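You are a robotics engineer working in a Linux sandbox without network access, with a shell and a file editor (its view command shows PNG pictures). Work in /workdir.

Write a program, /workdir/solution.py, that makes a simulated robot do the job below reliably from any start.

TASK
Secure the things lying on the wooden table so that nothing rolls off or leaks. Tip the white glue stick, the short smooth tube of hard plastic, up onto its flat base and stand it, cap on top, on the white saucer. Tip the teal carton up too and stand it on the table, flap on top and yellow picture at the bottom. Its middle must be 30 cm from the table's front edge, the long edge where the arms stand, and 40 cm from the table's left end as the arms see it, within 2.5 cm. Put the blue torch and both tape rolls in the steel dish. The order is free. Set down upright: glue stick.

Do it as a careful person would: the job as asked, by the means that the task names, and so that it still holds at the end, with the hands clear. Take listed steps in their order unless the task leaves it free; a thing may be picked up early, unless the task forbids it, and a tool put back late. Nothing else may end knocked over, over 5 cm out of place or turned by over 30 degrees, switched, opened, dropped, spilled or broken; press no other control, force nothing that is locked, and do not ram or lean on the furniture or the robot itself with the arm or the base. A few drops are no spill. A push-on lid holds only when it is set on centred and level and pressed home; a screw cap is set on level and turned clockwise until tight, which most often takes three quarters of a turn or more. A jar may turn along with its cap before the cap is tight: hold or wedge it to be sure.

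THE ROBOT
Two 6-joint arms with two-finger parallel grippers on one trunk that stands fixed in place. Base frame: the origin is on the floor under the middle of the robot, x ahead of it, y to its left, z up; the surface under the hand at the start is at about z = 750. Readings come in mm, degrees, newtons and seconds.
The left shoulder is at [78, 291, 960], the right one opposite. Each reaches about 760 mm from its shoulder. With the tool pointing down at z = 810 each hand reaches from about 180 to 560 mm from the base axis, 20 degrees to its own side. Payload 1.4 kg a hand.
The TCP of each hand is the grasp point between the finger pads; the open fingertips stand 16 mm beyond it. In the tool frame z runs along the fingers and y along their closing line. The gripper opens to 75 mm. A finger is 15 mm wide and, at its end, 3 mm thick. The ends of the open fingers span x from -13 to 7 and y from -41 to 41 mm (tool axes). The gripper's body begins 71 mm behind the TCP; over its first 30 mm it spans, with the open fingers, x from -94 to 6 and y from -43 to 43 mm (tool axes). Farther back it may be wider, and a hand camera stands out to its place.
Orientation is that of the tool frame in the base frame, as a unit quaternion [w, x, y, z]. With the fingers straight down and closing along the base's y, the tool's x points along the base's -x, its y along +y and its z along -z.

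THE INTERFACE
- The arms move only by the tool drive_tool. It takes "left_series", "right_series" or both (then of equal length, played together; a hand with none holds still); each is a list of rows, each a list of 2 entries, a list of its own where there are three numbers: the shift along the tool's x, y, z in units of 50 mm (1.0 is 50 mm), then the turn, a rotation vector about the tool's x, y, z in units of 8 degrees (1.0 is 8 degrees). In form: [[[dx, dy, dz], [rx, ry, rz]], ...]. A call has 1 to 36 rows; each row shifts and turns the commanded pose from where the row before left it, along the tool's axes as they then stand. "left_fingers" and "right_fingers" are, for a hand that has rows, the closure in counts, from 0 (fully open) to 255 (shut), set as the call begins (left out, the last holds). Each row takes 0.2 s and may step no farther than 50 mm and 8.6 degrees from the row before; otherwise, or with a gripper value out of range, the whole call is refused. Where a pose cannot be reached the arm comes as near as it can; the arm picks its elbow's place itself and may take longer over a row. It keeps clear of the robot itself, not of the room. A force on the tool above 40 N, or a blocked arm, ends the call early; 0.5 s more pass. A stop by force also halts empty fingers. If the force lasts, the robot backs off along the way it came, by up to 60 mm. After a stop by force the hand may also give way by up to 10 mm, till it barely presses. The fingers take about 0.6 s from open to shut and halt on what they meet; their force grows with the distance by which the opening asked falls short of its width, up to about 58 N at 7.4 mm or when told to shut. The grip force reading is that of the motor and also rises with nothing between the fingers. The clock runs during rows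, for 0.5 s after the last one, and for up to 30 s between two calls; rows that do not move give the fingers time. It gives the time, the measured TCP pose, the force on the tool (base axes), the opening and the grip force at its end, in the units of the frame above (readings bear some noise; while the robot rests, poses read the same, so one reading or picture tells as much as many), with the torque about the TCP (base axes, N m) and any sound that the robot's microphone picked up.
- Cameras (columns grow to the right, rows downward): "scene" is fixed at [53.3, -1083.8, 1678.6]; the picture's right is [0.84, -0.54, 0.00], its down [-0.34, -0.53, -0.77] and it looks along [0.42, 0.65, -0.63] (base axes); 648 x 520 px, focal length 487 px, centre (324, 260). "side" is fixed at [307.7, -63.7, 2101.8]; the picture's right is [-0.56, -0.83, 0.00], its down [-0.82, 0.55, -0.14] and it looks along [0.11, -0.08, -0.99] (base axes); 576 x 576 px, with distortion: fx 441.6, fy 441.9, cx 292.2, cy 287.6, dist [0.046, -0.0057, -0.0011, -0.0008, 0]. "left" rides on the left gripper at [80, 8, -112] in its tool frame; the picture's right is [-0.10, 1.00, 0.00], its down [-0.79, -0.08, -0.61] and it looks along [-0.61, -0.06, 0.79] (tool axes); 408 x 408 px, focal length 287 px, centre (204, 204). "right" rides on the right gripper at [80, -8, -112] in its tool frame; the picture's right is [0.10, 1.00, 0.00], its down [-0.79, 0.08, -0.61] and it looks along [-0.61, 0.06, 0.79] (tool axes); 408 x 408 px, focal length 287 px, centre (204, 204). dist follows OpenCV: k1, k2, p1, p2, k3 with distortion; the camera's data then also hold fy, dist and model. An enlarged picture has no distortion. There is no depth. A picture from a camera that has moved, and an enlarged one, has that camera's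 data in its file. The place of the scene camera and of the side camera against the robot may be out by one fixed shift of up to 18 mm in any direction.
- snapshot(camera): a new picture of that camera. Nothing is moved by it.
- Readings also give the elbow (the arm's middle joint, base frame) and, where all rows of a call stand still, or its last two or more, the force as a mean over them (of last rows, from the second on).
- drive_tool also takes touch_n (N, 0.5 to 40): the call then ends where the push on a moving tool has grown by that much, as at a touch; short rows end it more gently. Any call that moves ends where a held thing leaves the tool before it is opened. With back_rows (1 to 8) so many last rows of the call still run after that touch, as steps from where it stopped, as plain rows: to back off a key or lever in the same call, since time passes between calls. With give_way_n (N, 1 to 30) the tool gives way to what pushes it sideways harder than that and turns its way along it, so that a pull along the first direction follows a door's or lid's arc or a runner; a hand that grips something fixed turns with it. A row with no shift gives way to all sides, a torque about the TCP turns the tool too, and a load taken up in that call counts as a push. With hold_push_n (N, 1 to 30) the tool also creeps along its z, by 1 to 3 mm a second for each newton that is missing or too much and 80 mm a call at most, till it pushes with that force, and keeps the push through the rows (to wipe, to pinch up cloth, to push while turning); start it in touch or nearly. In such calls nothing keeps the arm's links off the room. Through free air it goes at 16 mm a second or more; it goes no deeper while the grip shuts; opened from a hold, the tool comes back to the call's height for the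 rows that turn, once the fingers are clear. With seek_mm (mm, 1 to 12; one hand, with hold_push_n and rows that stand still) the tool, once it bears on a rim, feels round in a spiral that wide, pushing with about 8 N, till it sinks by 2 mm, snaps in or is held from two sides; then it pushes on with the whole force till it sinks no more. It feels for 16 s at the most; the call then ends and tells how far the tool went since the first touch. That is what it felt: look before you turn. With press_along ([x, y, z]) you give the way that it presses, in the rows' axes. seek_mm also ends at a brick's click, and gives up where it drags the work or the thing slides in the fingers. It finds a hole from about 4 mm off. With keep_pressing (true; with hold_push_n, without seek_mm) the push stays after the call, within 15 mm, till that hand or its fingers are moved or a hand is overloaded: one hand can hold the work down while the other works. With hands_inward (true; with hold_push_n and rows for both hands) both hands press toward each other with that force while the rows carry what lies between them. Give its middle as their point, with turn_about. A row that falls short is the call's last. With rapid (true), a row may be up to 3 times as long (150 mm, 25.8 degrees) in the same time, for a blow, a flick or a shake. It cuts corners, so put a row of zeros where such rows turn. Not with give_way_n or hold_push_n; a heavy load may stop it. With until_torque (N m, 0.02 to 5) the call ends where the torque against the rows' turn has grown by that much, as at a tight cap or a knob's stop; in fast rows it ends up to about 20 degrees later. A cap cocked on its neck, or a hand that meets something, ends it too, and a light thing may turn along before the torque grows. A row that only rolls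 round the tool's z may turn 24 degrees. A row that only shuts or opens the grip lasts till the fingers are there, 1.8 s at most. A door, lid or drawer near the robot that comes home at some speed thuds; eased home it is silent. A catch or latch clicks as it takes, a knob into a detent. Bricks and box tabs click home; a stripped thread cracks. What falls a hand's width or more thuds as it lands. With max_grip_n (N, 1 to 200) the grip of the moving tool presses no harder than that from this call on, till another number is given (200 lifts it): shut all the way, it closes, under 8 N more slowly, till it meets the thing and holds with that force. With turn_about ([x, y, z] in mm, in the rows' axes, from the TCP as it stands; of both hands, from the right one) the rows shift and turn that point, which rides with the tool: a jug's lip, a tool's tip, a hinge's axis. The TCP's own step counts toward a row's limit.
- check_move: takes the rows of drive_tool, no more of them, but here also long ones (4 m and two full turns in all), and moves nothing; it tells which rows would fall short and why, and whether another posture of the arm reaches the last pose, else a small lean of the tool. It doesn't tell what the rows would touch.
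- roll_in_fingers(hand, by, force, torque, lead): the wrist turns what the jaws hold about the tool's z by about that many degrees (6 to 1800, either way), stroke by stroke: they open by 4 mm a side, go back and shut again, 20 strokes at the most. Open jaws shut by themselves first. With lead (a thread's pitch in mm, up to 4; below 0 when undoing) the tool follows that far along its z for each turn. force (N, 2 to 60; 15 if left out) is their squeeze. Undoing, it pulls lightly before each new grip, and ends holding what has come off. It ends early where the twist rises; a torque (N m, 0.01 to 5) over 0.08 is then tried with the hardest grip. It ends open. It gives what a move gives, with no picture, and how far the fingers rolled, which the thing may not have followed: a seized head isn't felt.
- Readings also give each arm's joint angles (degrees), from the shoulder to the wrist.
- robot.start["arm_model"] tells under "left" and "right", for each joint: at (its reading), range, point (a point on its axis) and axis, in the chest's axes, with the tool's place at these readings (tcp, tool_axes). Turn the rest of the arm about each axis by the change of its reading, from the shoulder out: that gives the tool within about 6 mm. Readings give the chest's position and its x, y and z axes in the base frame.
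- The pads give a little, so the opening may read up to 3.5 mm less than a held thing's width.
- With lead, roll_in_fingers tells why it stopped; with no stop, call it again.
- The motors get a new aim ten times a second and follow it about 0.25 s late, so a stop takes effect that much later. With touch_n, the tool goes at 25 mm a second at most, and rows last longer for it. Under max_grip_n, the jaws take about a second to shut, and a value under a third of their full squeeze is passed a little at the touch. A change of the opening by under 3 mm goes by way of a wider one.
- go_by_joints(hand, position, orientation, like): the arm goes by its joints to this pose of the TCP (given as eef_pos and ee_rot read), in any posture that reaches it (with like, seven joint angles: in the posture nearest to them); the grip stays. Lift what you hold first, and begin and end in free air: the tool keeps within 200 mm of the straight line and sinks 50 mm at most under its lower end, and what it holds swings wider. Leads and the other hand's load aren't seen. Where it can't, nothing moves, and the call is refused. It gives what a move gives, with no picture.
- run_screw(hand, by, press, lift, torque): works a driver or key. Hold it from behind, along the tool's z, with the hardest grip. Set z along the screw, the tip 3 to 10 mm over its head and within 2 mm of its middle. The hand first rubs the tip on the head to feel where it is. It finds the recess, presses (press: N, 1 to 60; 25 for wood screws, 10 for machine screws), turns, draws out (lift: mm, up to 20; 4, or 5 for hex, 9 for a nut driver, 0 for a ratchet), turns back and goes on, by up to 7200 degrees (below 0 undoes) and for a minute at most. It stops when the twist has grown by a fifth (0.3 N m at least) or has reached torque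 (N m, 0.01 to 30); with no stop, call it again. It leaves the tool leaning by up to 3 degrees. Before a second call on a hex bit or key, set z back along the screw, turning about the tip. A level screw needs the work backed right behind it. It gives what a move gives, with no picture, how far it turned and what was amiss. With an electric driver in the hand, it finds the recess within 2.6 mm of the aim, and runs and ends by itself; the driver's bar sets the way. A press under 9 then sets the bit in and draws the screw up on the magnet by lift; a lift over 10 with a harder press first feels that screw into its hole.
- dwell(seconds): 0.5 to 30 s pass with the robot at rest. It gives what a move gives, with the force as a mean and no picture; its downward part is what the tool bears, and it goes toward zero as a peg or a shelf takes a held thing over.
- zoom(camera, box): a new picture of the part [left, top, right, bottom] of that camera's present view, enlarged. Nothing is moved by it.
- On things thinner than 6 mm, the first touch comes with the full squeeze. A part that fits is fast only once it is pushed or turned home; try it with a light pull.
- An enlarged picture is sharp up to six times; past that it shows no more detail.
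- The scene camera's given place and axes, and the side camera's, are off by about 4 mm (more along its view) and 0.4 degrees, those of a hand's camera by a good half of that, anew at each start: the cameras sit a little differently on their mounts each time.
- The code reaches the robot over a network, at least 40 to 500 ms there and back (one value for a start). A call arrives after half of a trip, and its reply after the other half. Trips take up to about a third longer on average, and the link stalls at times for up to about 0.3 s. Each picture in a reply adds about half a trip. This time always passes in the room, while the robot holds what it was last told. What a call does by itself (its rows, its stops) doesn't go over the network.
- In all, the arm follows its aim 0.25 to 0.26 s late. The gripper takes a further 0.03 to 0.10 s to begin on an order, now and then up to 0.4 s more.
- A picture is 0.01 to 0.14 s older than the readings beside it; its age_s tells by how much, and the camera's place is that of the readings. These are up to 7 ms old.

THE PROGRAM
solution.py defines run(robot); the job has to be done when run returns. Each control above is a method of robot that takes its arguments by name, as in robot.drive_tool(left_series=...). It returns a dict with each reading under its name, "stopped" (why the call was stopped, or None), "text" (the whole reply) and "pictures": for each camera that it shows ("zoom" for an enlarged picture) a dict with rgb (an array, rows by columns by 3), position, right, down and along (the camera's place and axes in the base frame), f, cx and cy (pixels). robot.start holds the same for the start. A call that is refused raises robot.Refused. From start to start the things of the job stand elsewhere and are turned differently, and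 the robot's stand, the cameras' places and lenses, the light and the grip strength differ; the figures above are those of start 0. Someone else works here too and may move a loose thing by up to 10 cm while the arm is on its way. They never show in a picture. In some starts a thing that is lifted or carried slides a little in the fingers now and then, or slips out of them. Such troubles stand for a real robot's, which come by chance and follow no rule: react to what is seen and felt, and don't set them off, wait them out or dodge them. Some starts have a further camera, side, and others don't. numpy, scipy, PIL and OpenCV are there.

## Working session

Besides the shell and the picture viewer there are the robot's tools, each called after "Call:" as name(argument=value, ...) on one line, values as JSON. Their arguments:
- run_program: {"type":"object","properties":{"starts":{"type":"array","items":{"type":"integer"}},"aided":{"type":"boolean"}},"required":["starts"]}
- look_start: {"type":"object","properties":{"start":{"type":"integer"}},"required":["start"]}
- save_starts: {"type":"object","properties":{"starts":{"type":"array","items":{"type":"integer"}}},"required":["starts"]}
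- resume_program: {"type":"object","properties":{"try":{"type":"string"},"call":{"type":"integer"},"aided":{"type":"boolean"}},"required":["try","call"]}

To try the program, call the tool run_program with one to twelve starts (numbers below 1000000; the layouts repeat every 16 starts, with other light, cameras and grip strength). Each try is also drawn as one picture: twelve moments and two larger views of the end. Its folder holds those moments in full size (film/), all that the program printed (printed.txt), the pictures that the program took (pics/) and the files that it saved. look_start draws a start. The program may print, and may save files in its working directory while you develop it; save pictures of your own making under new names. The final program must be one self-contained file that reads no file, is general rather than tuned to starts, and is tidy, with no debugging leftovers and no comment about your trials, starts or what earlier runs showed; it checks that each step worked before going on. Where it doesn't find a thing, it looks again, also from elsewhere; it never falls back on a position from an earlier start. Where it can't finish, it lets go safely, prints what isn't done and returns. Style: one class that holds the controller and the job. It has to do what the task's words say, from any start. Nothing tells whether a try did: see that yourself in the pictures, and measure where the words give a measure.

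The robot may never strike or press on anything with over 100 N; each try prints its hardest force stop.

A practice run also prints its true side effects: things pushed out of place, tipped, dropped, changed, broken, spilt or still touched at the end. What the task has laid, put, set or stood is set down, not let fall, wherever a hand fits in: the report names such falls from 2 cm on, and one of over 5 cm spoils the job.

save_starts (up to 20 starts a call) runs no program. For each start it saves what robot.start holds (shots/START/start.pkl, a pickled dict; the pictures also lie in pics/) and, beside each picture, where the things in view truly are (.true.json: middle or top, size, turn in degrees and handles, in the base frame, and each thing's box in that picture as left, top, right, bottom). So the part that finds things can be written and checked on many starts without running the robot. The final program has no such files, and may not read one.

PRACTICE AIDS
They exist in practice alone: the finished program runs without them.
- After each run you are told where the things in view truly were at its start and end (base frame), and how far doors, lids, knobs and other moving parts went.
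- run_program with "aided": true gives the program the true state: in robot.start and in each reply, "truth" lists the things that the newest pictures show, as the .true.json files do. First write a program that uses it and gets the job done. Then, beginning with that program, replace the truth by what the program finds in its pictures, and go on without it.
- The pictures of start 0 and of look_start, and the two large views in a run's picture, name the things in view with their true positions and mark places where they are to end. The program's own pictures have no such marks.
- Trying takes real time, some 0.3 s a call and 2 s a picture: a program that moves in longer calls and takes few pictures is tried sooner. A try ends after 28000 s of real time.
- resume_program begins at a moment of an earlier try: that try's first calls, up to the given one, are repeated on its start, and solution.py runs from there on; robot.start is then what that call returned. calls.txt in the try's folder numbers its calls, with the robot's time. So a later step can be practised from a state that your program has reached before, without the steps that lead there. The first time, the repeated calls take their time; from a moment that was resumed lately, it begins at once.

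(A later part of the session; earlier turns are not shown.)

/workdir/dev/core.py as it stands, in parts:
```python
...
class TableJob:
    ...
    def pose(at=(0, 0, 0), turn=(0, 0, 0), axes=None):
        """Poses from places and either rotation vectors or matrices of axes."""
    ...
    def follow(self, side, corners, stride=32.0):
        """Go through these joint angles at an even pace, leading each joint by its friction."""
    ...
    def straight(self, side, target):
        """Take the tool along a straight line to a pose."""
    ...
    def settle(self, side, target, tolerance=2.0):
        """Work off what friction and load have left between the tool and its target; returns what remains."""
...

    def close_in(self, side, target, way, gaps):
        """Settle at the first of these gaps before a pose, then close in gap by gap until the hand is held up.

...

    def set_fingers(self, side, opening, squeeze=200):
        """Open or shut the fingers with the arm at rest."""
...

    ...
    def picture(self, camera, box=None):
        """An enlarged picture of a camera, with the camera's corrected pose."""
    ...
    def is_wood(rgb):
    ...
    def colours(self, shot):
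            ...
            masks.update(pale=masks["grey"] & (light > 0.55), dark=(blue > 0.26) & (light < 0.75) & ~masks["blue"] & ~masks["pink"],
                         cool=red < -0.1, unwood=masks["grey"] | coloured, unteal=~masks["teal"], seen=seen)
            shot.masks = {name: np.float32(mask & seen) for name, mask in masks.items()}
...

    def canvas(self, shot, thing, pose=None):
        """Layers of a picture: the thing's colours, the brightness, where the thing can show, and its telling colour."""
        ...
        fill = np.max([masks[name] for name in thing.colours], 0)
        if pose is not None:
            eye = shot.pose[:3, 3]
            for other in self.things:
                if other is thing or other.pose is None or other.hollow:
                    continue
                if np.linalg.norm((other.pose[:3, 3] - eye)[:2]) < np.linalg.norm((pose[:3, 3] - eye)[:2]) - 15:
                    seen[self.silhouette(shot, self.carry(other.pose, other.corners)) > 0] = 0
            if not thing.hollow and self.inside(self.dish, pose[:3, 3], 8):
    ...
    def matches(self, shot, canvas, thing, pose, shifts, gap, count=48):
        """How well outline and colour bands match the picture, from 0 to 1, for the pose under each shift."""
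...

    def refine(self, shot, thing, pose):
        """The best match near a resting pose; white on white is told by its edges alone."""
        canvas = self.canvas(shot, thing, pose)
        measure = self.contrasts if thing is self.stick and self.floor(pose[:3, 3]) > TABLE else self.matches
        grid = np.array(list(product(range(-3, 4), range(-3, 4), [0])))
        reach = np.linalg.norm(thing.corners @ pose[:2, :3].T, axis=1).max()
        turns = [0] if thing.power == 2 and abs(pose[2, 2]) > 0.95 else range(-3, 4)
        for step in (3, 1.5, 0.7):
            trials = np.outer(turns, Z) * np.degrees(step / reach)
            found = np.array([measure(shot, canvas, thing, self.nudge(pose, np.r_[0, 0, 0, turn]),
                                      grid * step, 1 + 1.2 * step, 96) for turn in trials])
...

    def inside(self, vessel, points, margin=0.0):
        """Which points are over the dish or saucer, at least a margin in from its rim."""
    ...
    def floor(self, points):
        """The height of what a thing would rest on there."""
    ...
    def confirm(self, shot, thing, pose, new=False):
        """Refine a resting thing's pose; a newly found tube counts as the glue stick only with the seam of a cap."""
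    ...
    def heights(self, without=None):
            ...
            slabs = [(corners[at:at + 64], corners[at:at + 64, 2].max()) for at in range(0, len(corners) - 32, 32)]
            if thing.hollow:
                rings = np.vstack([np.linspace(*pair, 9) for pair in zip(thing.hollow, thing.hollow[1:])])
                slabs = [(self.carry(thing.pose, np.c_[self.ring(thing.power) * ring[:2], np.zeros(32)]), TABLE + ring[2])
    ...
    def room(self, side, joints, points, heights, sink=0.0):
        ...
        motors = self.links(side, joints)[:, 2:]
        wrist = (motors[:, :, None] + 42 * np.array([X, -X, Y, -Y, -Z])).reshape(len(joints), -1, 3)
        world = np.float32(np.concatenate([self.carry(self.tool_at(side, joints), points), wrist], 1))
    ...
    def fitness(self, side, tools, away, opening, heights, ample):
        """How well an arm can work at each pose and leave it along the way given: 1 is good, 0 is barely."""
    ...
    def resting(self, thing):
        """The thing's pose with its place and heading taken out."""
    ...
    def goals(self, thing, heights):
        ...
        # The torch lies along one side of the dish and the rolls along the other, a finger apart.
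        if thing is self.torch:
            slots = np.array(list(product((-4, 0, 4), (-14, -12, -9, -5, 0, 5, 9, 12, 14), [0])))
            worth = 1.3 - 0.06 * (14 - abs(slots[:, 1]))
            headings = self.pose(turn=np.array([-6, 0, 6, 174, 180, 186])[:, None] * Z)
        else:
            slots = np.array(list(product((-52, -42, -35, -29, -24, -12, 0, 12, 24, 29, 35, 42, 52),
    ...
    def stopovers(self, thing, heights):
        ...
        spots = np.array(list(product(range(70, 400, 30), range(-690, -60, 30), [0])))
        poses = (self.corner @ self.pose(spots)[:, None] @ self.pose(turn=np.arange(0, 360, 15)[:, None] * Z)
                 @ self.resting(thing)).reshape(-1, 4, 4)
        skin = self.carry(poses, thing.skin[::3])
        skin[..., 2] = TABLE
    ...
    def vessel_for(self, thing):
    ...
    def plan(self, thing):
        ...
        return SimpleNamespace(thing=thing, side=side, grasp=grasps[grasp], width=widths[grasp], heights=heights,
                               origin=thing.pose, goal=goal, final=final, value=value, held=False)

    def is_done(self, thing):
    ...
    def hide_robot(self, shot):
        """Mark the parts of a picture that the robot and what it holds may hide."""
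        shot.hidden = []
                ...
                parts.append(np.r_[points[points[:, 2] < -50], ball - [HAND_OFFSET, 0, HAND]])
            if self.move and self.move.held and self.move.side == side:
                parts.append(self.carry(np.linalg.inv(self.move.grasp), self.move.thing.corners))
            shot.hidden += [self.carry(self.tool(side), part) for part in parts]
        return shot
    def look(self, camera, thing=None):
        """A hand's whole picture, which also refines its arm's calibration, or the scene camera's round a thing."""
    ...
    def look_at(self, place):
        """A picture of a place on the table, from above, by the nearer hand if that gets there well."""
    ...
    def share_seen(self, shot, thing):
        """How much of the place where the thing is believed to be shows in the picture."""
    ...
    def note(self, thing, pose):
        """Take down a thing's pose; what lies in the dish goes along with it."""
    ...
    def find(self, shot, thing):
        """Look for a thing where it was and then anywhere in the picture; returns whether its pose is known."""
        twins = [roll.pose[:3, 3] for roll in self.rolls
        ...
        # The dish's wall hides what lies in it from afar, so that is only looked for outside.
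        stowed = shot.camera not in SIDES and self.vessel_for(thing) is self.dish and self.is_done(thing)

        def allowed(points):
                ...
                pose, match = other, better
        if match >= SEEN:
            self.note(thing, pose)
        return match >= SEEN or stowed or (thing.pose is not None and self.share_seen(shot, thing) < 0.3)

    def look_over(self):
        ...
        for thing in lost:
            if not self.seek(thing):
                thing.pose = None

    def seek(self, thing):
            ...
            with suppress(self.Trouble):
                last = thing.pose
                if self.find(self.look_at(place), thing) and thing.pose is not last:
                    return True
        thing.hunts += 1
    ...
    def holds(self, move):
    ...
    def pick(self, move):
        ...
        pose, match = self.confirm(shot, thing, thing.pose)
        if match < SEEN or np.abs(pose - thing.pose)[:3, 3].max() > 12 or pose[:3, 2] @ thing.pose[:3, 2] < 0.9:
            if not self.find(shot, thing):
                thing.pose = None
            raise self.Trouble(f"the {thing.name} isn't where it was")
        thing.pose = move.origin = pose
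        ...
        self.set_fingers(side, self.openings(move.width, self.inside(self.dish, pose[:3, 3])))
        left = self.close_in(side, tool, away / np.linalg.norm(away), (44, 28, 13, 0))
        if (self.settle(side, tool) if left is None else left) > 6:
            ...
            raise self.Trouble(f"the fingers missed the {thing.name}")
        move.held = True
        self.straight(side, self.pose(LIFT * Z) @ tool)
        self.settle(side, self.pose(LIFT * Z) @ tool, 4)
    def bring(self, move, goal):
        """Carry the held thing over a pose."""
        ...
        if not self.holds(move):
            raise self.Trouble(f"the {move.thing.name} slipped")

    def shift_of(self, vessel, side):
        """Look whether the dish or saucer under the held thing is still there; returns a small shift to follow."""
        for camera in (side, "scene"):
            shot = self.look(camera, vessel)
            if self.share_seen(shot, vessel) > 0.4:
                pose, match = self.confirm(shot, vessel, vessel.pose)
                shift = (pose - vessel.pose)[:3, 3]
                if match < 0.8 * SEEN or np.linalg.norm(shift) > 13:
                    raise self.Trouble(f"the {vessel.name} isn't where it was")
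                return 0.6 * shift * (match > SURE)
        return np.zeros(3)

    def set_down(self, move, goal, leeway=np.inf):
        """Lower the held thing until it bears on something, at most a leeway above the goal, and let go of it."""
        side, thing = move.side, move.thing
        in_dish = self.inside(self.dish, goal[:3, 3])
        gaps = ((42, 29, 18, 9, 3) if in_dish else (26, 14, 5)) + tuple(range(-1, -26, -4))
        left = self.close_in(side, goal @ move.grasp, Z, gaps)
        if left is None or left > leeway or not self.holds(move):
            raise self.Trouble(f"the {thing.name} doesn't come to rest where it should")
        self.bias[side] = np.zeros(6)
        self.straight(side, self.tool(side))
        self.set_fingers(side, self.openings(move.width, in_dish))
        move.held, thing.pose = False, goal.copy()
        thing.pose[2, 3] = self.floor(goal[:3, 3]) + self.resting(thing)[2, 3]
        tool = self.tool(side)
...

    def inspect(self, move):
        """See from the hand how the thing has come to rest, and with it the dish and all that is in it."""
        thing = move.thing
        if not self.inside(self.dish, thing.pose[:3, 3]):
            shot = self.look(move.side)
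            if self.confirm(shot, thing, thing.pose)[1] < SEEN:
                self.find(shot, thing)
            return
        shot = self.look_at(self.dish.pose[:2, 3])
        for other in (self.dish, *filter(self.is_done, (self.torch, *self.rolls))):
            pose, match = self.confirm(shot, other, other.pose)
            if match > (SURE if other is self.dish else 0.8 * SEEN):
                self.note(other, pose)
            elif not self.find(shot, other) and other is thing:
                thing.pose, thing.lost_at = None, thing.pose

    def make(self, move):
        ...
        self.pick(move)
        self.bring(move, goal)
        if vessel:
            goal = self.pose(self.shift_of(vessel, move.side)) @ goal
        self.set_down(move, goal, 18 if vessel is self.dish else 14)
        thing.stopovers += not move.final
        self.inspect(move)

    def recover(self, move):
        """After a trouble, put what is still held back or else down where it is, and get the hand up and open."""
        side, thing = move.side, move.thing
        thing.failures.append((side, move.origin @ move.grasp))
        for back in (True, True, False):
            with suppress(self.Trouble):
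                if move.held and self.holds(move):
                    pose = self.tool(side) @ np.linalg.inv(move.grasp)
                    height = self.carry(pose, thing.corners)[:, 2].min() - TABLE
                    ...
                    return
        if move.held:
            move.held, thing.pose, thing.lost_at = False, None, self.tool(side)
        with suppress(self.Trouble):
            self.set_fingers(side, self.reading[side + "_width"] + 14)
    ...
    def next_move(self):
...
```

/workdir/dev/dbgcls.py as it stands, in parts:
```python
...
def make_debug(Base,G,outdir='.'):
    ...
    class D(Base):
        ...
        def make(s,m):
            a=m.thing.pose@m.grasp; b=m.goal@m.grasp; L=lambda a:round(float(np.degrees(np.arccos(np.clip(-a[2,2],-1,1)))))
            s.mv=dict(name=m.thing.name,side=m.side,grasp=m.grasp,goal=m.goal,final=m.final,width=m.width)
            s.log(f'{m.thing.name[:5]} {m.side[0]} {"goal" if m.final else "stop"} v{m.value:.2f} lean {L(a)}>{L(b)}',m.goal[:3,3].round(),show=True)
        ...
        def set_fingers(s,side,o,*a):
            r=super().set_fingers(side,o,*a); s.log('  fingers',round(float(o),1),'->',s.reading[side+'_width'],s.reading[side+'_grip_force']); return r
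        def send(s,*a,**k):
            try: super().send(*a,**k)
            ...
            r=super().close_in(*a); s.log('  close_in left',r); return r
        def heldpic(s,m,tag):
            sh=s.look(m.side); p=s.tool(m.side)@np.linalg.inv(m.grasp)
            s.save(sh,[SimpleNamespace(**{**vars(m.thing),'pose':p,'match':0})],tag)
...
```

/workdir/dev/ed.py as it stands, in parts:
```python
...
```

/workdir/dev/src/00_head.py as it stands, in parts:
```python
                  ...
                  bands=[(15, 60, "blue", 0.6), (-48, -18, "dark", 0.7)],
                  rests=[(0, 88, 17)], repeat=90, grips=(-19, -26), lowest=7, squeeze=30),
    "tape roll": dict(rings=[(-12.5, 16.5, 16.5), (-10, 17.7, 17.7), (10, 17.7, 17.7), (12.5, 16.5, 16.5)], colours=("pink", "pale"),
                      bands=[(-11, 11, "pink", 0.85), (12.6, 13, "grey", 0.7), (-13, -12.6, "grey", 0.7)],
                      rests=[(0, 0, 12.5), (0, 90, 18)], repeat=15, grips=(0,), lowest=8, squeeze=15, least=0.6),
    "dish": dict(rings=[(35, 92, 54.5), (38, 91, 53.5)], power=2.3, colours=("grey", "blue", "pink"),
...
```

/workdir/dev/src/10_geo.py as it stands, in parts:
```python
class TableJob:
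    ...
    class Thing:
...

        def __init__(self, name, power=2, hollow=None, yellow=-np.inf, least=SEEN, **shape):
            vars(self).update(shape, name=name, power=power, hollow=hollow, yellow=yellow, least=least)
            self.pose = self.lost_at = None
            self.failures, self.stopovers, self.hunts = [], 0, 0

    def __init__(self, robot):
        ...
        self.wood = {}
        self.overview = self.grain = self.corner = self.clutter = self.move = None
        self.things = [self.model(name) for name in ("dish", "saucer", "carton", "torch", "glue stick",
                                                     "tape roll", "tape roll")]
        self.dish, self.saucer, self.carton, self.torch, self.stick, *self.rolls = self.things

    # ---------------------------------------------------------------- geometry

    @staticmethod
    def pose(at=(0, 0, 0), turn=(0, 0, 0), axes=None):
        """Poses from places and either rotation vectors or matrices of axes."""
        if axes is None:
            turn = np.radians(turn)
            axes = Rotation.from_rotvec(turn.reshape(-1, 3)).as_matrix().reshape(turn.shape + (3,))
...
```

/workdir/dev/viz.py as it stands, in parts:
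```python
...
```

```bash
cd /workdir/dev; python3 - <<'E'
from ed import edit
edit('50_things.py',('cool=red < -0.1, unwood=masks["grey"] | coloured, unteal=~masks["teal"], seen=seen)',
'cool=(red < -0.1) & ~masks["grey"], unwood=masks["grey"] | coloured, unteal=~masks["teal"], seen=seen)'))
E
cat src/*.py > core.py; cat > t41.py <<'E'
from st import *
ims=[]
for rs in sys.argv[2:]:
    run,s=map(int,rs.split(':')); V=[v for v in states(run,s).values() if v['tag']=='overview']
    v=V[0]; j,sh=at(v); t=getattr(j,sys.argv[1]); t.pose,t.match=j.confirm(sh,t,t.pose); p=t.pose[:3,3]
    im=draw(j,sh,[t],110/np.median(sh.rgb[j.is_wood(sh.rgb)][:,1]))
    ims+=[crop(j,sh,im,p,r=100,size=310),crop(j,sh,maskpic(j,sh),p,r=100,size=310)]
cv2.imwrite('../pics/t.png',mont(ims,6,(310,310)))
E
python3 t41.py torch 11:20 11:21 11:22 11:25 10:16 10:17
```

```text
(no output)
```

View /workdir/pics/t.png

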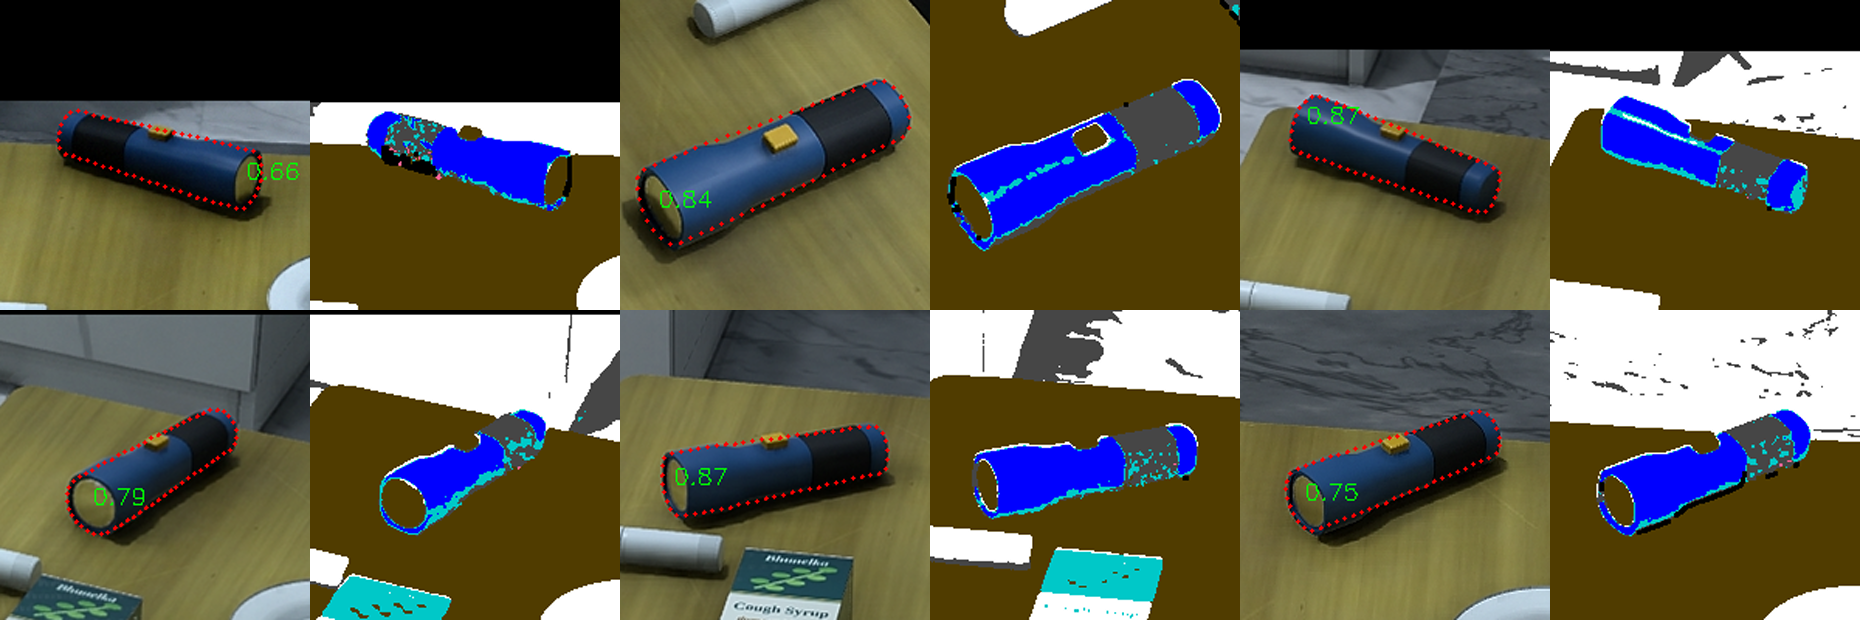

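```bash
cd /workdir/dev; python3 - <<'E'
from ed import edit
edit('00_head.py',('grips=(-19, -26), lowest=7, squeeze=30),','grips=(-19, -26), lowest=7, squeeze=30, least=0.58),'),
('lowest=8, squeeze=15, least=0.6),','lowest=8, squeeze=15, least=0.65),'))
edit('10_geo.py',
('''hollow=None, yellow=-np.inf, least=SEEN, **shape):
            vars(self).update(shape, name=name, power=power, hollow=hollow, yellow=yellow, least=least)
            self.pose = self.lost_at = None
            self.failures, self.stopovers, self.hunts = [], 0, 0
''','''hollow=None, yellow=-np.inf, **shape):
            vars(self).update(shape, name=name, power=power, hollow=hollow, yellow=yellow)
            self.pose = self.lost_at = None
            self.held, self.failures, self.stopovers, self.hunts = False, [], 0, 0

        def lose(self, where):
            self.pose, self.lost_at, self.held = None, where, False
'''),
('self.overview = self.grain = self.corner = self.clutter = self.move = None','self.overview = self.grain = self.corner = self.clutter = None'))
s=open('src/20_motion.py').read()
a=s.index('    def close_in'); b=s.index('    def set_fingers')
s=s[:a]+'''    def close_in(self, side, target, way, start, end):
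        """Settle at a gap before a pose, then close in step by step to another gap, or until the hand is held up.

        Returns the gap that is left then, or None if nothing was in the way.
        """
        def go(gap):
            self.straight(side, self.pose(gap * way) @ target)
            return way @ (self.tool(side) - target)[:3, 3]

        go(start)
        self.settle(side, self.pose(start * way) @ target)
        asked, left, stall = start, way @ (self.tool(side) - target)[:3, 3], 0
        while left > end + 2 and asked > end - 20:
            step = 4 if stall else np.clip(min(0.45 * (left - end) + 5, 0.5 * left if end else left), 4, 15)
            asked -= step
            before, left = left, go(asked)
            stall = 0 if before - left > 0.6 * step else stall + step - (before - left)
            # Friction holds the hand up too for a while, so the farther from the pose, the clearer the sign has to be.
            if stall > (5 if way @ self.reading[side + "_ft_force"] > 6.5 else np.interp(left, (3, 8), (4.5, 11))):
                return left
        return None

'''+s[b:]
open('src/20_motion.py','w').write(s)
edit('50_things.py',
('''        if pose is not None:
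            eye = shot.pose[:3, 3]
            for other in self.things:
                if other is thing or other.pose is None or other.hollow:
                    continue
                if np.linalg.norm((other.pose[:3, 3] - eye)[:2]) < np.linalg.norm((pose[:3, 3] - eye)[:2]) - 15:
''','''        if pose is not None and not thing.held:
            for other in self.things:
                if other is thing or other.pose is None or other.hollow:
                    continue
                near, far = (np.linalg.norm((place - shot.pose)[:2, 3]) for place in (other.pose, pose))
                if other.held or near < far - 15:
'''),
('''    def refine(self, shot, thing, pose):
        """The best match near a resting pose; white on white is told by its edges alone."""
''','''    def refine(self, shot, thing, pose, axes=(X, Y, Z)):
        """The best match near a pose that may shift along two axes and turn about the third."""
'''),
('''        measure = self.contrasts if thing is self.stick and self.floor(pose[:3, 3]) > TABLE else self.matches
        grid = np.array(list(product(range(-3, 4), range(-3, 4), [0])))
        reach = np.linalg.norm(thing.corners @ pose[:2, :3].T, axis=1).max()
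        turns = [0] if thing.power == 2 and abs(pose[2, 2]) > 0.95 else range(-3, 4)
        for step in (3, 1.5, 0.7):
            trials = np.outer(turns, Z) * np.degrees(step / reach)
''','''        # White on white is told by its edges alone.
        measure = self.contrasts if thing is self.stick and self.floor(pose[:3, 3]) > TABLE else self.matches
        grid = np.array(list(product(range(-3, 4), range(-3, 4), [0]))) @ axes
        reach = np.linalg.norm(np.cross(thing.corners @ pose[:3, :3].T, axes[2]), axis=1).max()
        turns = [0] if thing.power == 2 and abs(pose[:3, 2] @ axes[2]) > 0.95 else range(-3, 4)
        for step in (3, 1.5, 0.7):
            trials = np.outer(turns, axes[2]) * np.degrees(step / reach)
'''),
('''    def inside(self, vessel''','''    def drift(self, thing, pose):
        """How far the thing's farthest corner would have to go to this pose."""
        return np.linalg.norm(self.carry(pose, thing.corners) - self.carry(thing.pose, thing.corners), axis=1).max()

    def inside(self, vessel'''))
edit('60_plan.py',
('''            if thing.hollow:
                rings = np.vstack''','''            if thing is self.torch:
                switch = self.carry(thing.pose, SWITCH)
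                slabs.append((switch, switch[:, 2].max()))
            if thing.hollow:
                rings = np.vstack'''),
('''42 * np.array([X, -X, Y, -Y, -Z]))''','''42 * np.array([X, -X, Y, -Y, -Z, -0.71 * (X + Z)]))'''),
('''        poses = (self.corner @ self.pose(spots)[:, None] @ self.pose(turn=np.arange(0, 360, 15)[:, None] * Z)
                 @ self.resting(thing)).reshape(-1, 4, 4)
''','''        headings = self.pose(turn=np.arange(0, 360, 15)[:, None] * Z)
        rest = thing.rests[0] if thing.pose[2, 2] < -0.9 else self.resting(thing)
        poses = (self.corner @ self.pose(spots)[:, None] @ headings @ rest).reshape(-1, 4, 4)
'''),
('''origin=thing.pose, goal=goal, final=final, value=value, held=False)''','''origin=thing.pose, goal=goal, final=final, value=value)'''))
edit('70_job.py',
('''"""Mark the parts of a picture that the robot and what it holds may hide."""''','''"""Mark the parts of a picture that the robot may hide."""'''),
('''            if self.move and self.move.held and self.move.side == side:
                parts.append(self.carry(np.linalg.inv(self.move.grasp), self.move.thing.corners))
''',''),
('''returns whether its pose is known."""''','''returns whether it is found."""'''),
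('''        stowed = shot.camera not in SIDES and self.vessel_for(thing) is self.dish and self.is_done(thing)
''','''        afar = shot.camera not in SIDES
        stowed = afar and self.vessel_for(thing) is self.dish and self.is_done(thing)
'''),
('''        if match >= SEEN:
            self.note(thing, pose)
        return match >= SEEN or stowed or (thing.pose is not None and self.share_seen(shot, thing) < 0.3)
''','''        # A pose that is known from close by is better than one from afar.
        if match >= SEEN and not (afar and thing.pose is not None and self.drift(thing, pose) < 13):
            self.note(thing, pose)
        return match >= SEEN or stowed
'''),
('''            if not self.seek(thing):
                thing.pose = None
''','''            if not self.seek(thing) and thing.pose is not None:
                thing.lose(thing.pose)
'''),
('''                last = thing.pose
                if self.find(self.look_at(place), thing) and thing.pose is not last:
''','''                if self.find(self.look_at(place), thing):
'''),
('''        if match < SEEN or np.abs(pose - thing.pose)[:3, 3].max() > 12 or pose[:3, 2] @ thing.pose[:3, 2] < 0.9:
            if not self.find(shot, thing):
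                thing.pose = None
            raise''','''        if match < SEEN or self.drift(thing, pose) > 17:
            self.find(shot, thing)
            raise'''),
('''away / np.linalg.norm(away), (44, 28, 13, 0))''','''away / np.linalg.norm(away), 44, 0)'''),
('''        move.held = True
''','''        thing.held = True
'''),
('''            raise self.Trouble(f"the {move.thing.name} slipped")

    def shift_of(self, vessel, side):
        """Look whether the dish or saucer under the held thing is still there; returns a small shift to follow."""
        for camera in (side, "scene"):
            shot = self.look(camera, vessel)
            if self.share_seen(shot, vessel) > 0.4:
                pose, match = self.confirm(shot, vessel, vessel.pose)
                shift = (pose - vessel.pose)[:3, 3]
                if match < 0.8 * SEEN or np.linalg.norm(shift) > 13:
                    raise self.Trouble(f"the {vessel.name} isn't where it was")
                return 0.6 * shift * (match > SURE)
        return np.zeros(3)
''','''            raise self.Trouble(f"the {move.thing.name} slipped")
        move.thing.pose = self.tool(move.side) @ np.linalg.inv(move.grasp)

    def regauge(self, move, shot):
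        """See how the thing lies in the fingers; if it has slid or swung in them, take that as the grasp."""
        thing, tool = move.thing, self.tool(move.side)
        axes = tool[:3, [2, 0, 1]].T
        swung = [tool @ self.pose(turn=angle * Y) @ np.linalg.inv(move.grasp) for angle in (0, -15, 15, -30, 30)]
        found = [self.refine(shot, thing, pose, axes) for pose in swung]
        pose, match = max(found, key=lambda item: item[1] - 0.002 * self.drift(thing, item[0]))
        as_gripped = self.matches(shot, self.canvas(shot, thing), thing, thing.pose, np.zeros((1, 3)), 3.5, 96)[0]
        if match < max(SURE, as_gripped + 0.2):
            return False
        thing.pose, move.grasp = pose, np.linalg.inv(pose) @ tool
        return True

    def shift_of(self, vessel, shot):
        """Look whether the dish or saucer under the held thing is still there; returns a small shift to follow."""
        if self.share_seen(shot, vessel) < 0.4:
            shot = self.look("scene", vessel)
        if self.share_seen(shot, vessel) < 0.4:
            return np.zeros(3)
        pose, match = self.confirm(shot, vessel, vessel.pose)
        if match < 0.8 * SEEN or self.drift(vessel, pose) > 16:
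            raise self.Trouble(f"the {vessel.name} isn't where it was")
        return 0.6 * (pose - vessel.pose)[:3, 3] * (match > SURE)
'''),
('''        gaps = ((42, 29, 18, 9, 3) if in_dish else (26, 14, 5)) + tuple(range(-1, -26, -4))
        left = self.close_in(side, goal @ move.grasp, Z, gaps)
''','''        left = self.close_in(side, goal @ move.grasp, Z, 42 if in_dish else 28, -20)
'''),
('''        move.held, thing.pose = False, goal.copy()
''','''        thing.held, thing.pose = False, goal.copy()
'''),
('''    def inspect(self, move):
        """See from the hand how the thing has come to rest, and with it the dish and all that is in it."""
        thing = move.thing
        if not self.inside(self.dish, thing.pose[:3, 3]):
            shot = self.look(move.side)
            if self.confirm(shot, thing, thing.pose)[1] < SEEN:
                self.find(shot, thing)
            return
        shot = self.look_at(self.dish.pose[:2, 3])
        for other in (self.dish, *filter(self.is_done, (self.torch, *self.rolls))):
            pose, match = self.confirm(shot, other, other.pose)
            if match > (SURE if other is self.dish else 0.8 * SEEN):
                self.note(other, pose)
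            elif not self.find(shot, other) and other is thing:
                thing.pose, thing.lost_at = None, thing.pose
''','''    def inspect_dish(self):
        """See from close by how the things have come to rest in the dish."""
        shot = self.look_at(self.dish.pose[:2, 3])
        if self.find(shot, self.dish):
            for thing in list(filter(self.is_done, (self.torch, *self.rolls))):
                if not self.find(shot, thing):
                    thing.lose(thing.pose)
'''),
('''        self.bring(move, goal)
        if vessel:
            goal = self.pose(self.shift_of(vessel, move.side)) @ goal
        self.set_down(move, goal, 18 if vessel is self.dish else 14)
        thing.stopovers += not move.final
        self.inspect(move)
''','''        self.bring(move, goal)
        shot = self.look(move.side)
        slid = self.regauge(move, shot)
        if vessel:
            goal = self.pose(self.shift_of(vessel, shot)) @ goal
        if slid:
            tool = goal @ move.grasp
            if self.fitness(move.side, tool, LIFT * Z, move.width + 6, move.heights, 4) <= 0:
                raise self.Trouble(f"the {thing.name} has slid too far in the fingers")
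            self.bring(move, goal)
        self.set_down(move, goal, 18 if vessel is self.dish else 14)
        thing.stopovers += not move.final
        if vessel is self.dish:
            self.inspect_dish()
'''),
('''                if move.held and self.holds(move):''','''                if thing.held and self.holds(move):'''),
('''        if move.held:
            move.held, thing.pose, thing.lost_at = False, None, self.tool(side)
''','''        if thing.held:
            thing.lose(self.tool(side))
'''),
('''                self.move = None
                try:
                    self.look_over()
                    self.move = self.next_move() if count < MOST_MOVES else None
                    if self.move is None:
                        break
                    self.make(self.move)
                except self.Trouble as trouble:
                    print(f"Trouble: {trouble}.")
                    if self.move:
                        self.recover(self.move)
''','''                move = None
                try:
                    self.look_over()
                    move = self.next_move() if count < MOST_MOVES else None
                    if move is None:
                        break
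                    self.make(move)
                except self.Trouble as trouble:
                    print(f"Trouble: {trouble}.")
                    if move:
                        self.recover(move)
'''))
E
cat src/*.py > core.py; cat > t42.py <<'E'
# in-hand check on saved pictures: as gripped, and with the belief put off on purpose
from st import *
np.set_printoptions(precision=0)
tags=sys.argv[1].split(',')
for rs in sys.argv[2:]:
    run,s=map(int,rs.split(':'))
    for n,v in states(run,s).items():
        if v['tag'] not in tags: continue
        m=v['move']; out=f"{rs} {n} {m['name'][:5]}"
        for off in ([0,0,0],[6,0,0],[0,6,0],[0,0,12],[0,0,-25]):
            j,sh=at(v); sh.hidden=sh.hidden[:-1] if run==11 else sh.hidden
            t=next(t for t in j.things if t.name==m['name']); t.held=True
            tool=v['tool'][m['side']]; j.tool=lambda side:tool
            g=m['grasp']@j.pose([off[0],0,off[1]],off[2]*Y); mv=SimpleNamespace(thing=t,side=m['side'],grasp=g); t.pose=tool@np.linalg.inv(g)
            a=j.matches(sh,j.canvas(sh,t),t,t.pose,np.zeros((1,3)),3.5,96)[0]
            r=j.regauge(mv,sh); e=np.linalg.inv(m['grasp'])@mv.grasp
            out+=f" | {a:.2f}"+(f" {e[[0,2],3]}{j.turn_of(e)[1]:.0f}" if r else ' -')
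        print(out,flush=True)
E
(python3 t42.py brought 11:20 11:21 11:22 > a.txt & python3 t42.py brought 11:23 11:24 11:25 > b.txt; wait); cat a.txt b.txt
```

```text
11:20 6 torch | 0.36 [ 1. -8.]-14 | 0.30 [-0. -6.]-15 | 0.34 [-0. -6.]-14 | 0.11 [-0. -7.]-14 | 0.26 [-0. -6.]-15
11:20 13 tape  | 0.78 - | 0.26 [ 5. -7.]-2 | 0.47 [ 6. -8.]-2 | 0.41 [ 5. -7.]-2 | 0.25 [ 6. -8.]-3
11:20 21 tape  | 0.72 - | 0.06 [ 2. -1.]-2 | 0.20 [ 2. -1.]-2 | 0.50 [ 2. -1.]-1 | 0.07 [ 1. -1.]-0
11:20 26 tape  | 0.50 [-0. -2.]-5 | 0.10 [ 0. -3.]-4 | 0.19 [-0. -3.]-5 | 0.39 [-0. -3.]-5 | 0.50 [-0. -3.]-4
11:20 35 carto | 0.97 - | 0.42 [2. 3.]3 | 0.81 - | 0.68 [2. 1.]1 | 0.11 [1. 1.]0
11:20 53 glue  | 0.77 - | 0.36 [  7. -10.]-34 | 0.53 [ 4. -8.]-36 | 0.57 [ 7. -9.]-34 | 0.61 [ 6. -9.]-36
11:20 58 glue  | 0.30 [  5. -13.]12 | 0.16 [  4. -13.]12 | 0.24 [-9.  4.]39 | 0.18 [-8.  0.]48 | 0.23 [ 3. 14.]-43
11:21 6 torch | 0.23 [-3. -0.]-11 | 0.22 [-3. -0.]-11 | 0.29 - | 0.08 [-5.  1.]-12 | 0.02 [-8.  1.]-16
11:21 13 tape  | 0.91 - | 0.11 [ 1. -1.]-4 | 0.28 [ 1. -1.]-5 | 0.36 [ 1. -1.]-4 | 0.32 [ 0. -1.]-4
11:21 21 carto | 0.20 [14.  8.]11 | 0.22 - | 0.08 - | 0.10 - | 0.07 -
11:21 26 carto | 0.46 - | 0.60 - | 0.33 - | 0.50 - | 0.11 -
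11:21 32 glue  | 0.58 [ 8. -9.]-37 | 0.32 [ 8. -9.]-37 | 0.53 [ 5. -8.]-38 | 0.51 [ 8. -9.]-37 | 0.60 [ 7. -9.]-37
11:21 37 tape  | 0.25 [-1. -2.]-2 | 0.09 [-1. -2.]-3 | 0.15 [-1. -2.]-3 | 0.22 [-1. -2.]-4 | 0.40 [-1. -2.]-4
11:21 46 glue  | 0.35 [ 7. -7.]-0 | 0.14 [ 7. -7.]0 | 0.26 [ 7. -6.]0 | 0.24 [ 8. -6.]-2 | 0.17 [10.  2.]-22
11:22 4 torch | 0.82 - | 0.61 [  9. -10.]-11 | 0.64 - | 0.60 [0. 1.]0 | 0.14 [ 8. -4.]-5
11:22 9 torch | 0.85 - | 0.83 - | 0.64 [ 5. -2.]-0 | 0.47 [ 6. -3.]-1 | 0.27 [ 6. -3.]-1
11:22 16 tape  | 0.36 [ 4. -1.]-4 | 0.25 [ 4. -1.]-5 | 0.61 [ 4. -1.]-4 | 0.36 [ 4. -2.]-5 | 0.17 [ 4. -2.]-5
11:22 24 tape  | 0.35 [2. 2.]-1 | 0.40 [1. 3.]-1 | 0.87 - | 0.44 [2. 1.]0 | 0.12 [2. 1.]-0
11:22 33 carto | 0.18 [ 1. -8.]-5 | 0.10 [ 1. -7.]-5 | 0.05 [ 2. -7.]-4 | 0.24 [ -0. -11.]-9 | 0.22 [ 2. -7.]-5
11:22 38 glue  | 0.71 - | 0.17 [-1.  3.]-4 | 0.62 [-2.  4.]-4 | 0.19 [-2.  3.]-4 | 0.12 [-2.  3.]-4
11:23 4 torch | 0.30 [-6. -7.]-13 | 0.14 [-6. -7.]-13 | 0.24 [-6. -7.]-14 | 0.26 [-6. -7.]-14 | 0.10 [-6. -7.]-14
11:23 9 torch | 0.62 - | 0.48 [1. 3.]-6 | 0.60 [1. 3.]-7 | 0.52 [1. 3.]-6 | 0.52 [  7. -10.]-35
11:23 16 tape  | 0.53 [1. 1.]1 | 0.16 [1. 1.]1 | 0.43 [1. 1.]0 | 0.56 [1. 0.]1 | 0.14 [1. 0.]1
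11:23 24 tape  | 0.91 - | 0.11 [ 1. -1.]-2 | 0.20 [ 1. -1.]-1 | 0.27 [ 1. -1.]-2 | 0.25 [ 1. -1.]-2
11:23 33 carto | 0.64 [-5.  3.]-1 | 0.20 [-6.  5.]-3 | 0.26 [-6.  7.]-4 | 0.12 [-5.  3.]-1 | 0.07 [-11. -10.]-19
11:23 38 carto | 0.39 - | 0.52 - | 0.26 - | 0.41 - | 0.19 -
11:23 44 glue  | 0.85 - | 0.35 [ 1. -2.]-2 | 0.80 - | 0.42 [ 1. -1.]-3 | 0.14 [ 0. -1.]-3
11:24 7 torch | 0.75 - | 0.57 [ 4. -4.]-3 | 0.40 [ 4. -4.]-3 | 0.64 [ 5. -5.]-4 | 0.13 [ 4. -4.]-3
11:24 12 torch | 0.75 - | 0.81 - | 0.73 - | 0.78 - | 0.36 [ 11. -12.]-12
11:24 19 tape  | 0.78 - | 0.18 [ 5. -9.]-0 | 0.46 [ 3. -3.]-3 | 0.38 [ 5. -9.]-0 | 0.21 [ 5. -9.]-0
11:24 27 tape  | 0.76 - | 0.28 [ 0. -1.]-4 | 0.47 [-8. 18.]7 | 0.29 [ 1. -1.]-4 | 0.37 [ 0. -1.]-4
11:24 36 carto | 0.36 - | 0.31 - | 0.23 - | 0.18 - | 0.05 -
11:24 42 carto | 0.31 [ -1. -15.]-5 | 0.27 [  1. -15.]-3 | 0.12 - | 0.34 [ -0. -15.]-4 | 0.37 [ -1. -15.]-5
11:24 49 glue  | 0.54 [  8. -12.]-45 | 0.32 [ 10. -12.]-43 | 0.49 [  4. -10.]-44 | 0.53 - | 0.51 [  8. -12.]-46
11:24 54 glue  | 0.33 [ 2. -2.]-5 | 0.18 [ 2. -2.]-5 | 0.27 [ 2. -2.]-6 | 0.25 [-4.  1.]13 | 0.24 [ 1. -3.]-2
11:25 4 torch | 0.63 [-2.  0.]-12 | 0.61 [-2.  0.]-12 | 0.59 [-2.  0.]-12 | 0.45 [-2.  0.]-12 | 0.65 [-2.  0.]-12
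11:25 9 torch | 0.82 - | 0.81 - | 0.74 - | 0.49 [1. 1.]1 | 0.26 [1. 1.]1
11:25 16 tape  | 0.60 [-1. -1.]-3 | 0.16 [-1. -2.]-1 | 0.30 [-1. -1.]-0 | 0.33 [-2. -1.]-0 | 0.38 [-1. -1.]-2
11:25 24 tape  | 0.43 [0. 4.]-2 | 0.34 [0. 3.]-2 | 0.75 - | 0.39 [2. 1.]-5 | 0.15 [0. 3.]-3
11:25 33 carto | 0.42 - | 0.37 - | 0.30 - | 0.52 - | 0.16 -
```

```bash
cd /workdir/dev; python3 - <<'E'
from ed import edit
s=open('src/70_job.py').read()
a=s.index('    def regauge'); b=s.index('    def shift_of')
open('src/70_job.py','w').write(s[:a]+s[b:])
edit('70_job.py',
('''        shot = self.look(move.side)
        slid = self.regauge(move, shot)
        if vessel:
            goal = self.pose(self.shift_of(vessel, shot)) @ goal
        if slid:
            tool = goal @ move.grasp
            if self.fitness(move.side, tool, LIFT * Z, move.width + 6, move.heights, 4) <= 0:
                raise self.Trouble(f"the {thing.name} has slid too far in the fingers")
            self.bring(move, goal)
''','''        shot = self.look(move.side)
        if vessel:
            goal = self.pose(self.shift_of(vessel, shot)) @ goal
'''))
edit('50_things.py',
('''    def refine(self, shot, thing, pose, axes=(X, Y, Z)):
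        """The best match near a pose that may shift along two axes and turn about the third."""
''','''    def refine(self, shot, thing, pose):
        """The best match near a resting pose; white on white is told by its edges alone."""
'''),
('''        # White on white is told by its edges alone.
''',''),
('''range(-3, 4), [0]))) @ axes
        reach = np.linalg.norm(np.cross(thing.corners @ pose[:3, :3].T, axes[2]), axis=1).max()
        turns = [0] if thing.power == 2 and abs(pose[:3, 2] @ axes[2]) > 0.95 else range(-3, 4)
''','''range(-3, 4), [0])))
        reach = np.linalg.norm(thing.corners @ pose[:2, :3].T, axis=1).max()
        turns = [0] if thing.power == 2 and abs(pose[2, 2]) > 0.95 else range(-3, 4)
'''),
('np.outer(turns, axes[2])','np.outer(turns, Z)'),
('if pose is not None and not thing.held:','if pose is not None:'))
edit('/workdir/dev/dbgcls.py',
('''        def heldpic(s,m,tag):
            sh=s.look(m.side); p''','''        def heldpic(s,m,tag):
            sh=s.hide_robot(s.picture(m.side)); p'''),
('''            r=super().set_fingers(side,o,*a); s.log('  fingers',round(float(o),1),'->',s.reading[side+'_width'],s.reading[side+'_grip_force']); return r''',
'''            r=super().set_fingers(side,o,*a); s.log('  fingers',round(float(o),1),'->',s.reading[side+'_width'],s.reading[side+'_grip_force'])
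            if o==0: s.heldpic(s.cur,'gripped')'''),
('''            s.mv=dict(''','''            s.cur=m; s.mv=dict('''))
E
./build.sh dbg.py; python3 t38.py carton 11:20 11:24 11:25; sed -n '/def close_in/,/return None/p' core.py; python3 - <<'E'
import numpy as np
for start,end in ((44,0),(42,-20),(28,-20)):
    left=start; o=[]
    while left>end+2:
        step=np.clip(min(0.45*(left-end)+5,0.5*left if end else left),4,15); left-=step; o.append(round(float(left),1))
    print(o)
E
```

```text
11:20 car 0.86[-3.  5.]/0.64 0.91[-3.  5.]^/0.87
11:24 car 0.95[-0. -1.]/0.72 0.99[2. 0.]/0.85 1.00[ 1. -1.]^/0.83
11:25 car 0.96[-1.  0.]/0.73 0.89[-0.  3.]^/0.86
    def close_in(self, side, target, way, start, end):
        """Settle at a gap before a pose, then close in step by step to another gap, or until the hand is held up.

        Returns the gap that is left then, or None if nothing was in the way.
        """
        def go(gap):
            self.straight(side, self.pose(gap * way) @ target)
            return way @ (self.tool(side) - target)[:3, 3]

        go(start)
        self.settle(side, self.pose(start * way) @ target)
        asked, left, stall = start, way @ (self.tool(side) - target)[:3, 3], 0
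        while left > end + 2 and asked > end - 20:
            step = 4 if stall else np.clip(min(0.45 * (left - end) + 5, 0.5 * left if end else left), 4, 15)
            asked -= step
            before, left = left, go(asked)
            stall = 0 if before - left > 0.6 * step else stall + step - (before - left)
            # Friction holds the hand up too for a while, so the farther from the pose, the clearer the sign has to be.
            if stall > (5 if way @ self.reading[side + "_ft_force"] > 6.5 else np.interp(left, (3, 8), (4.5, 11))):
                return left
        return None
[29.0, 14.0, 2.7, -1.3]
[27.0, 13.5, 6.8, 2.8, -1.2, -5.2, -9.2, -13.2, -17.2, -21.2]
[14.0, 7.0, 3.0, -1.0, -5.0, -9.0, -13.0, -17.0, -21.0]
```

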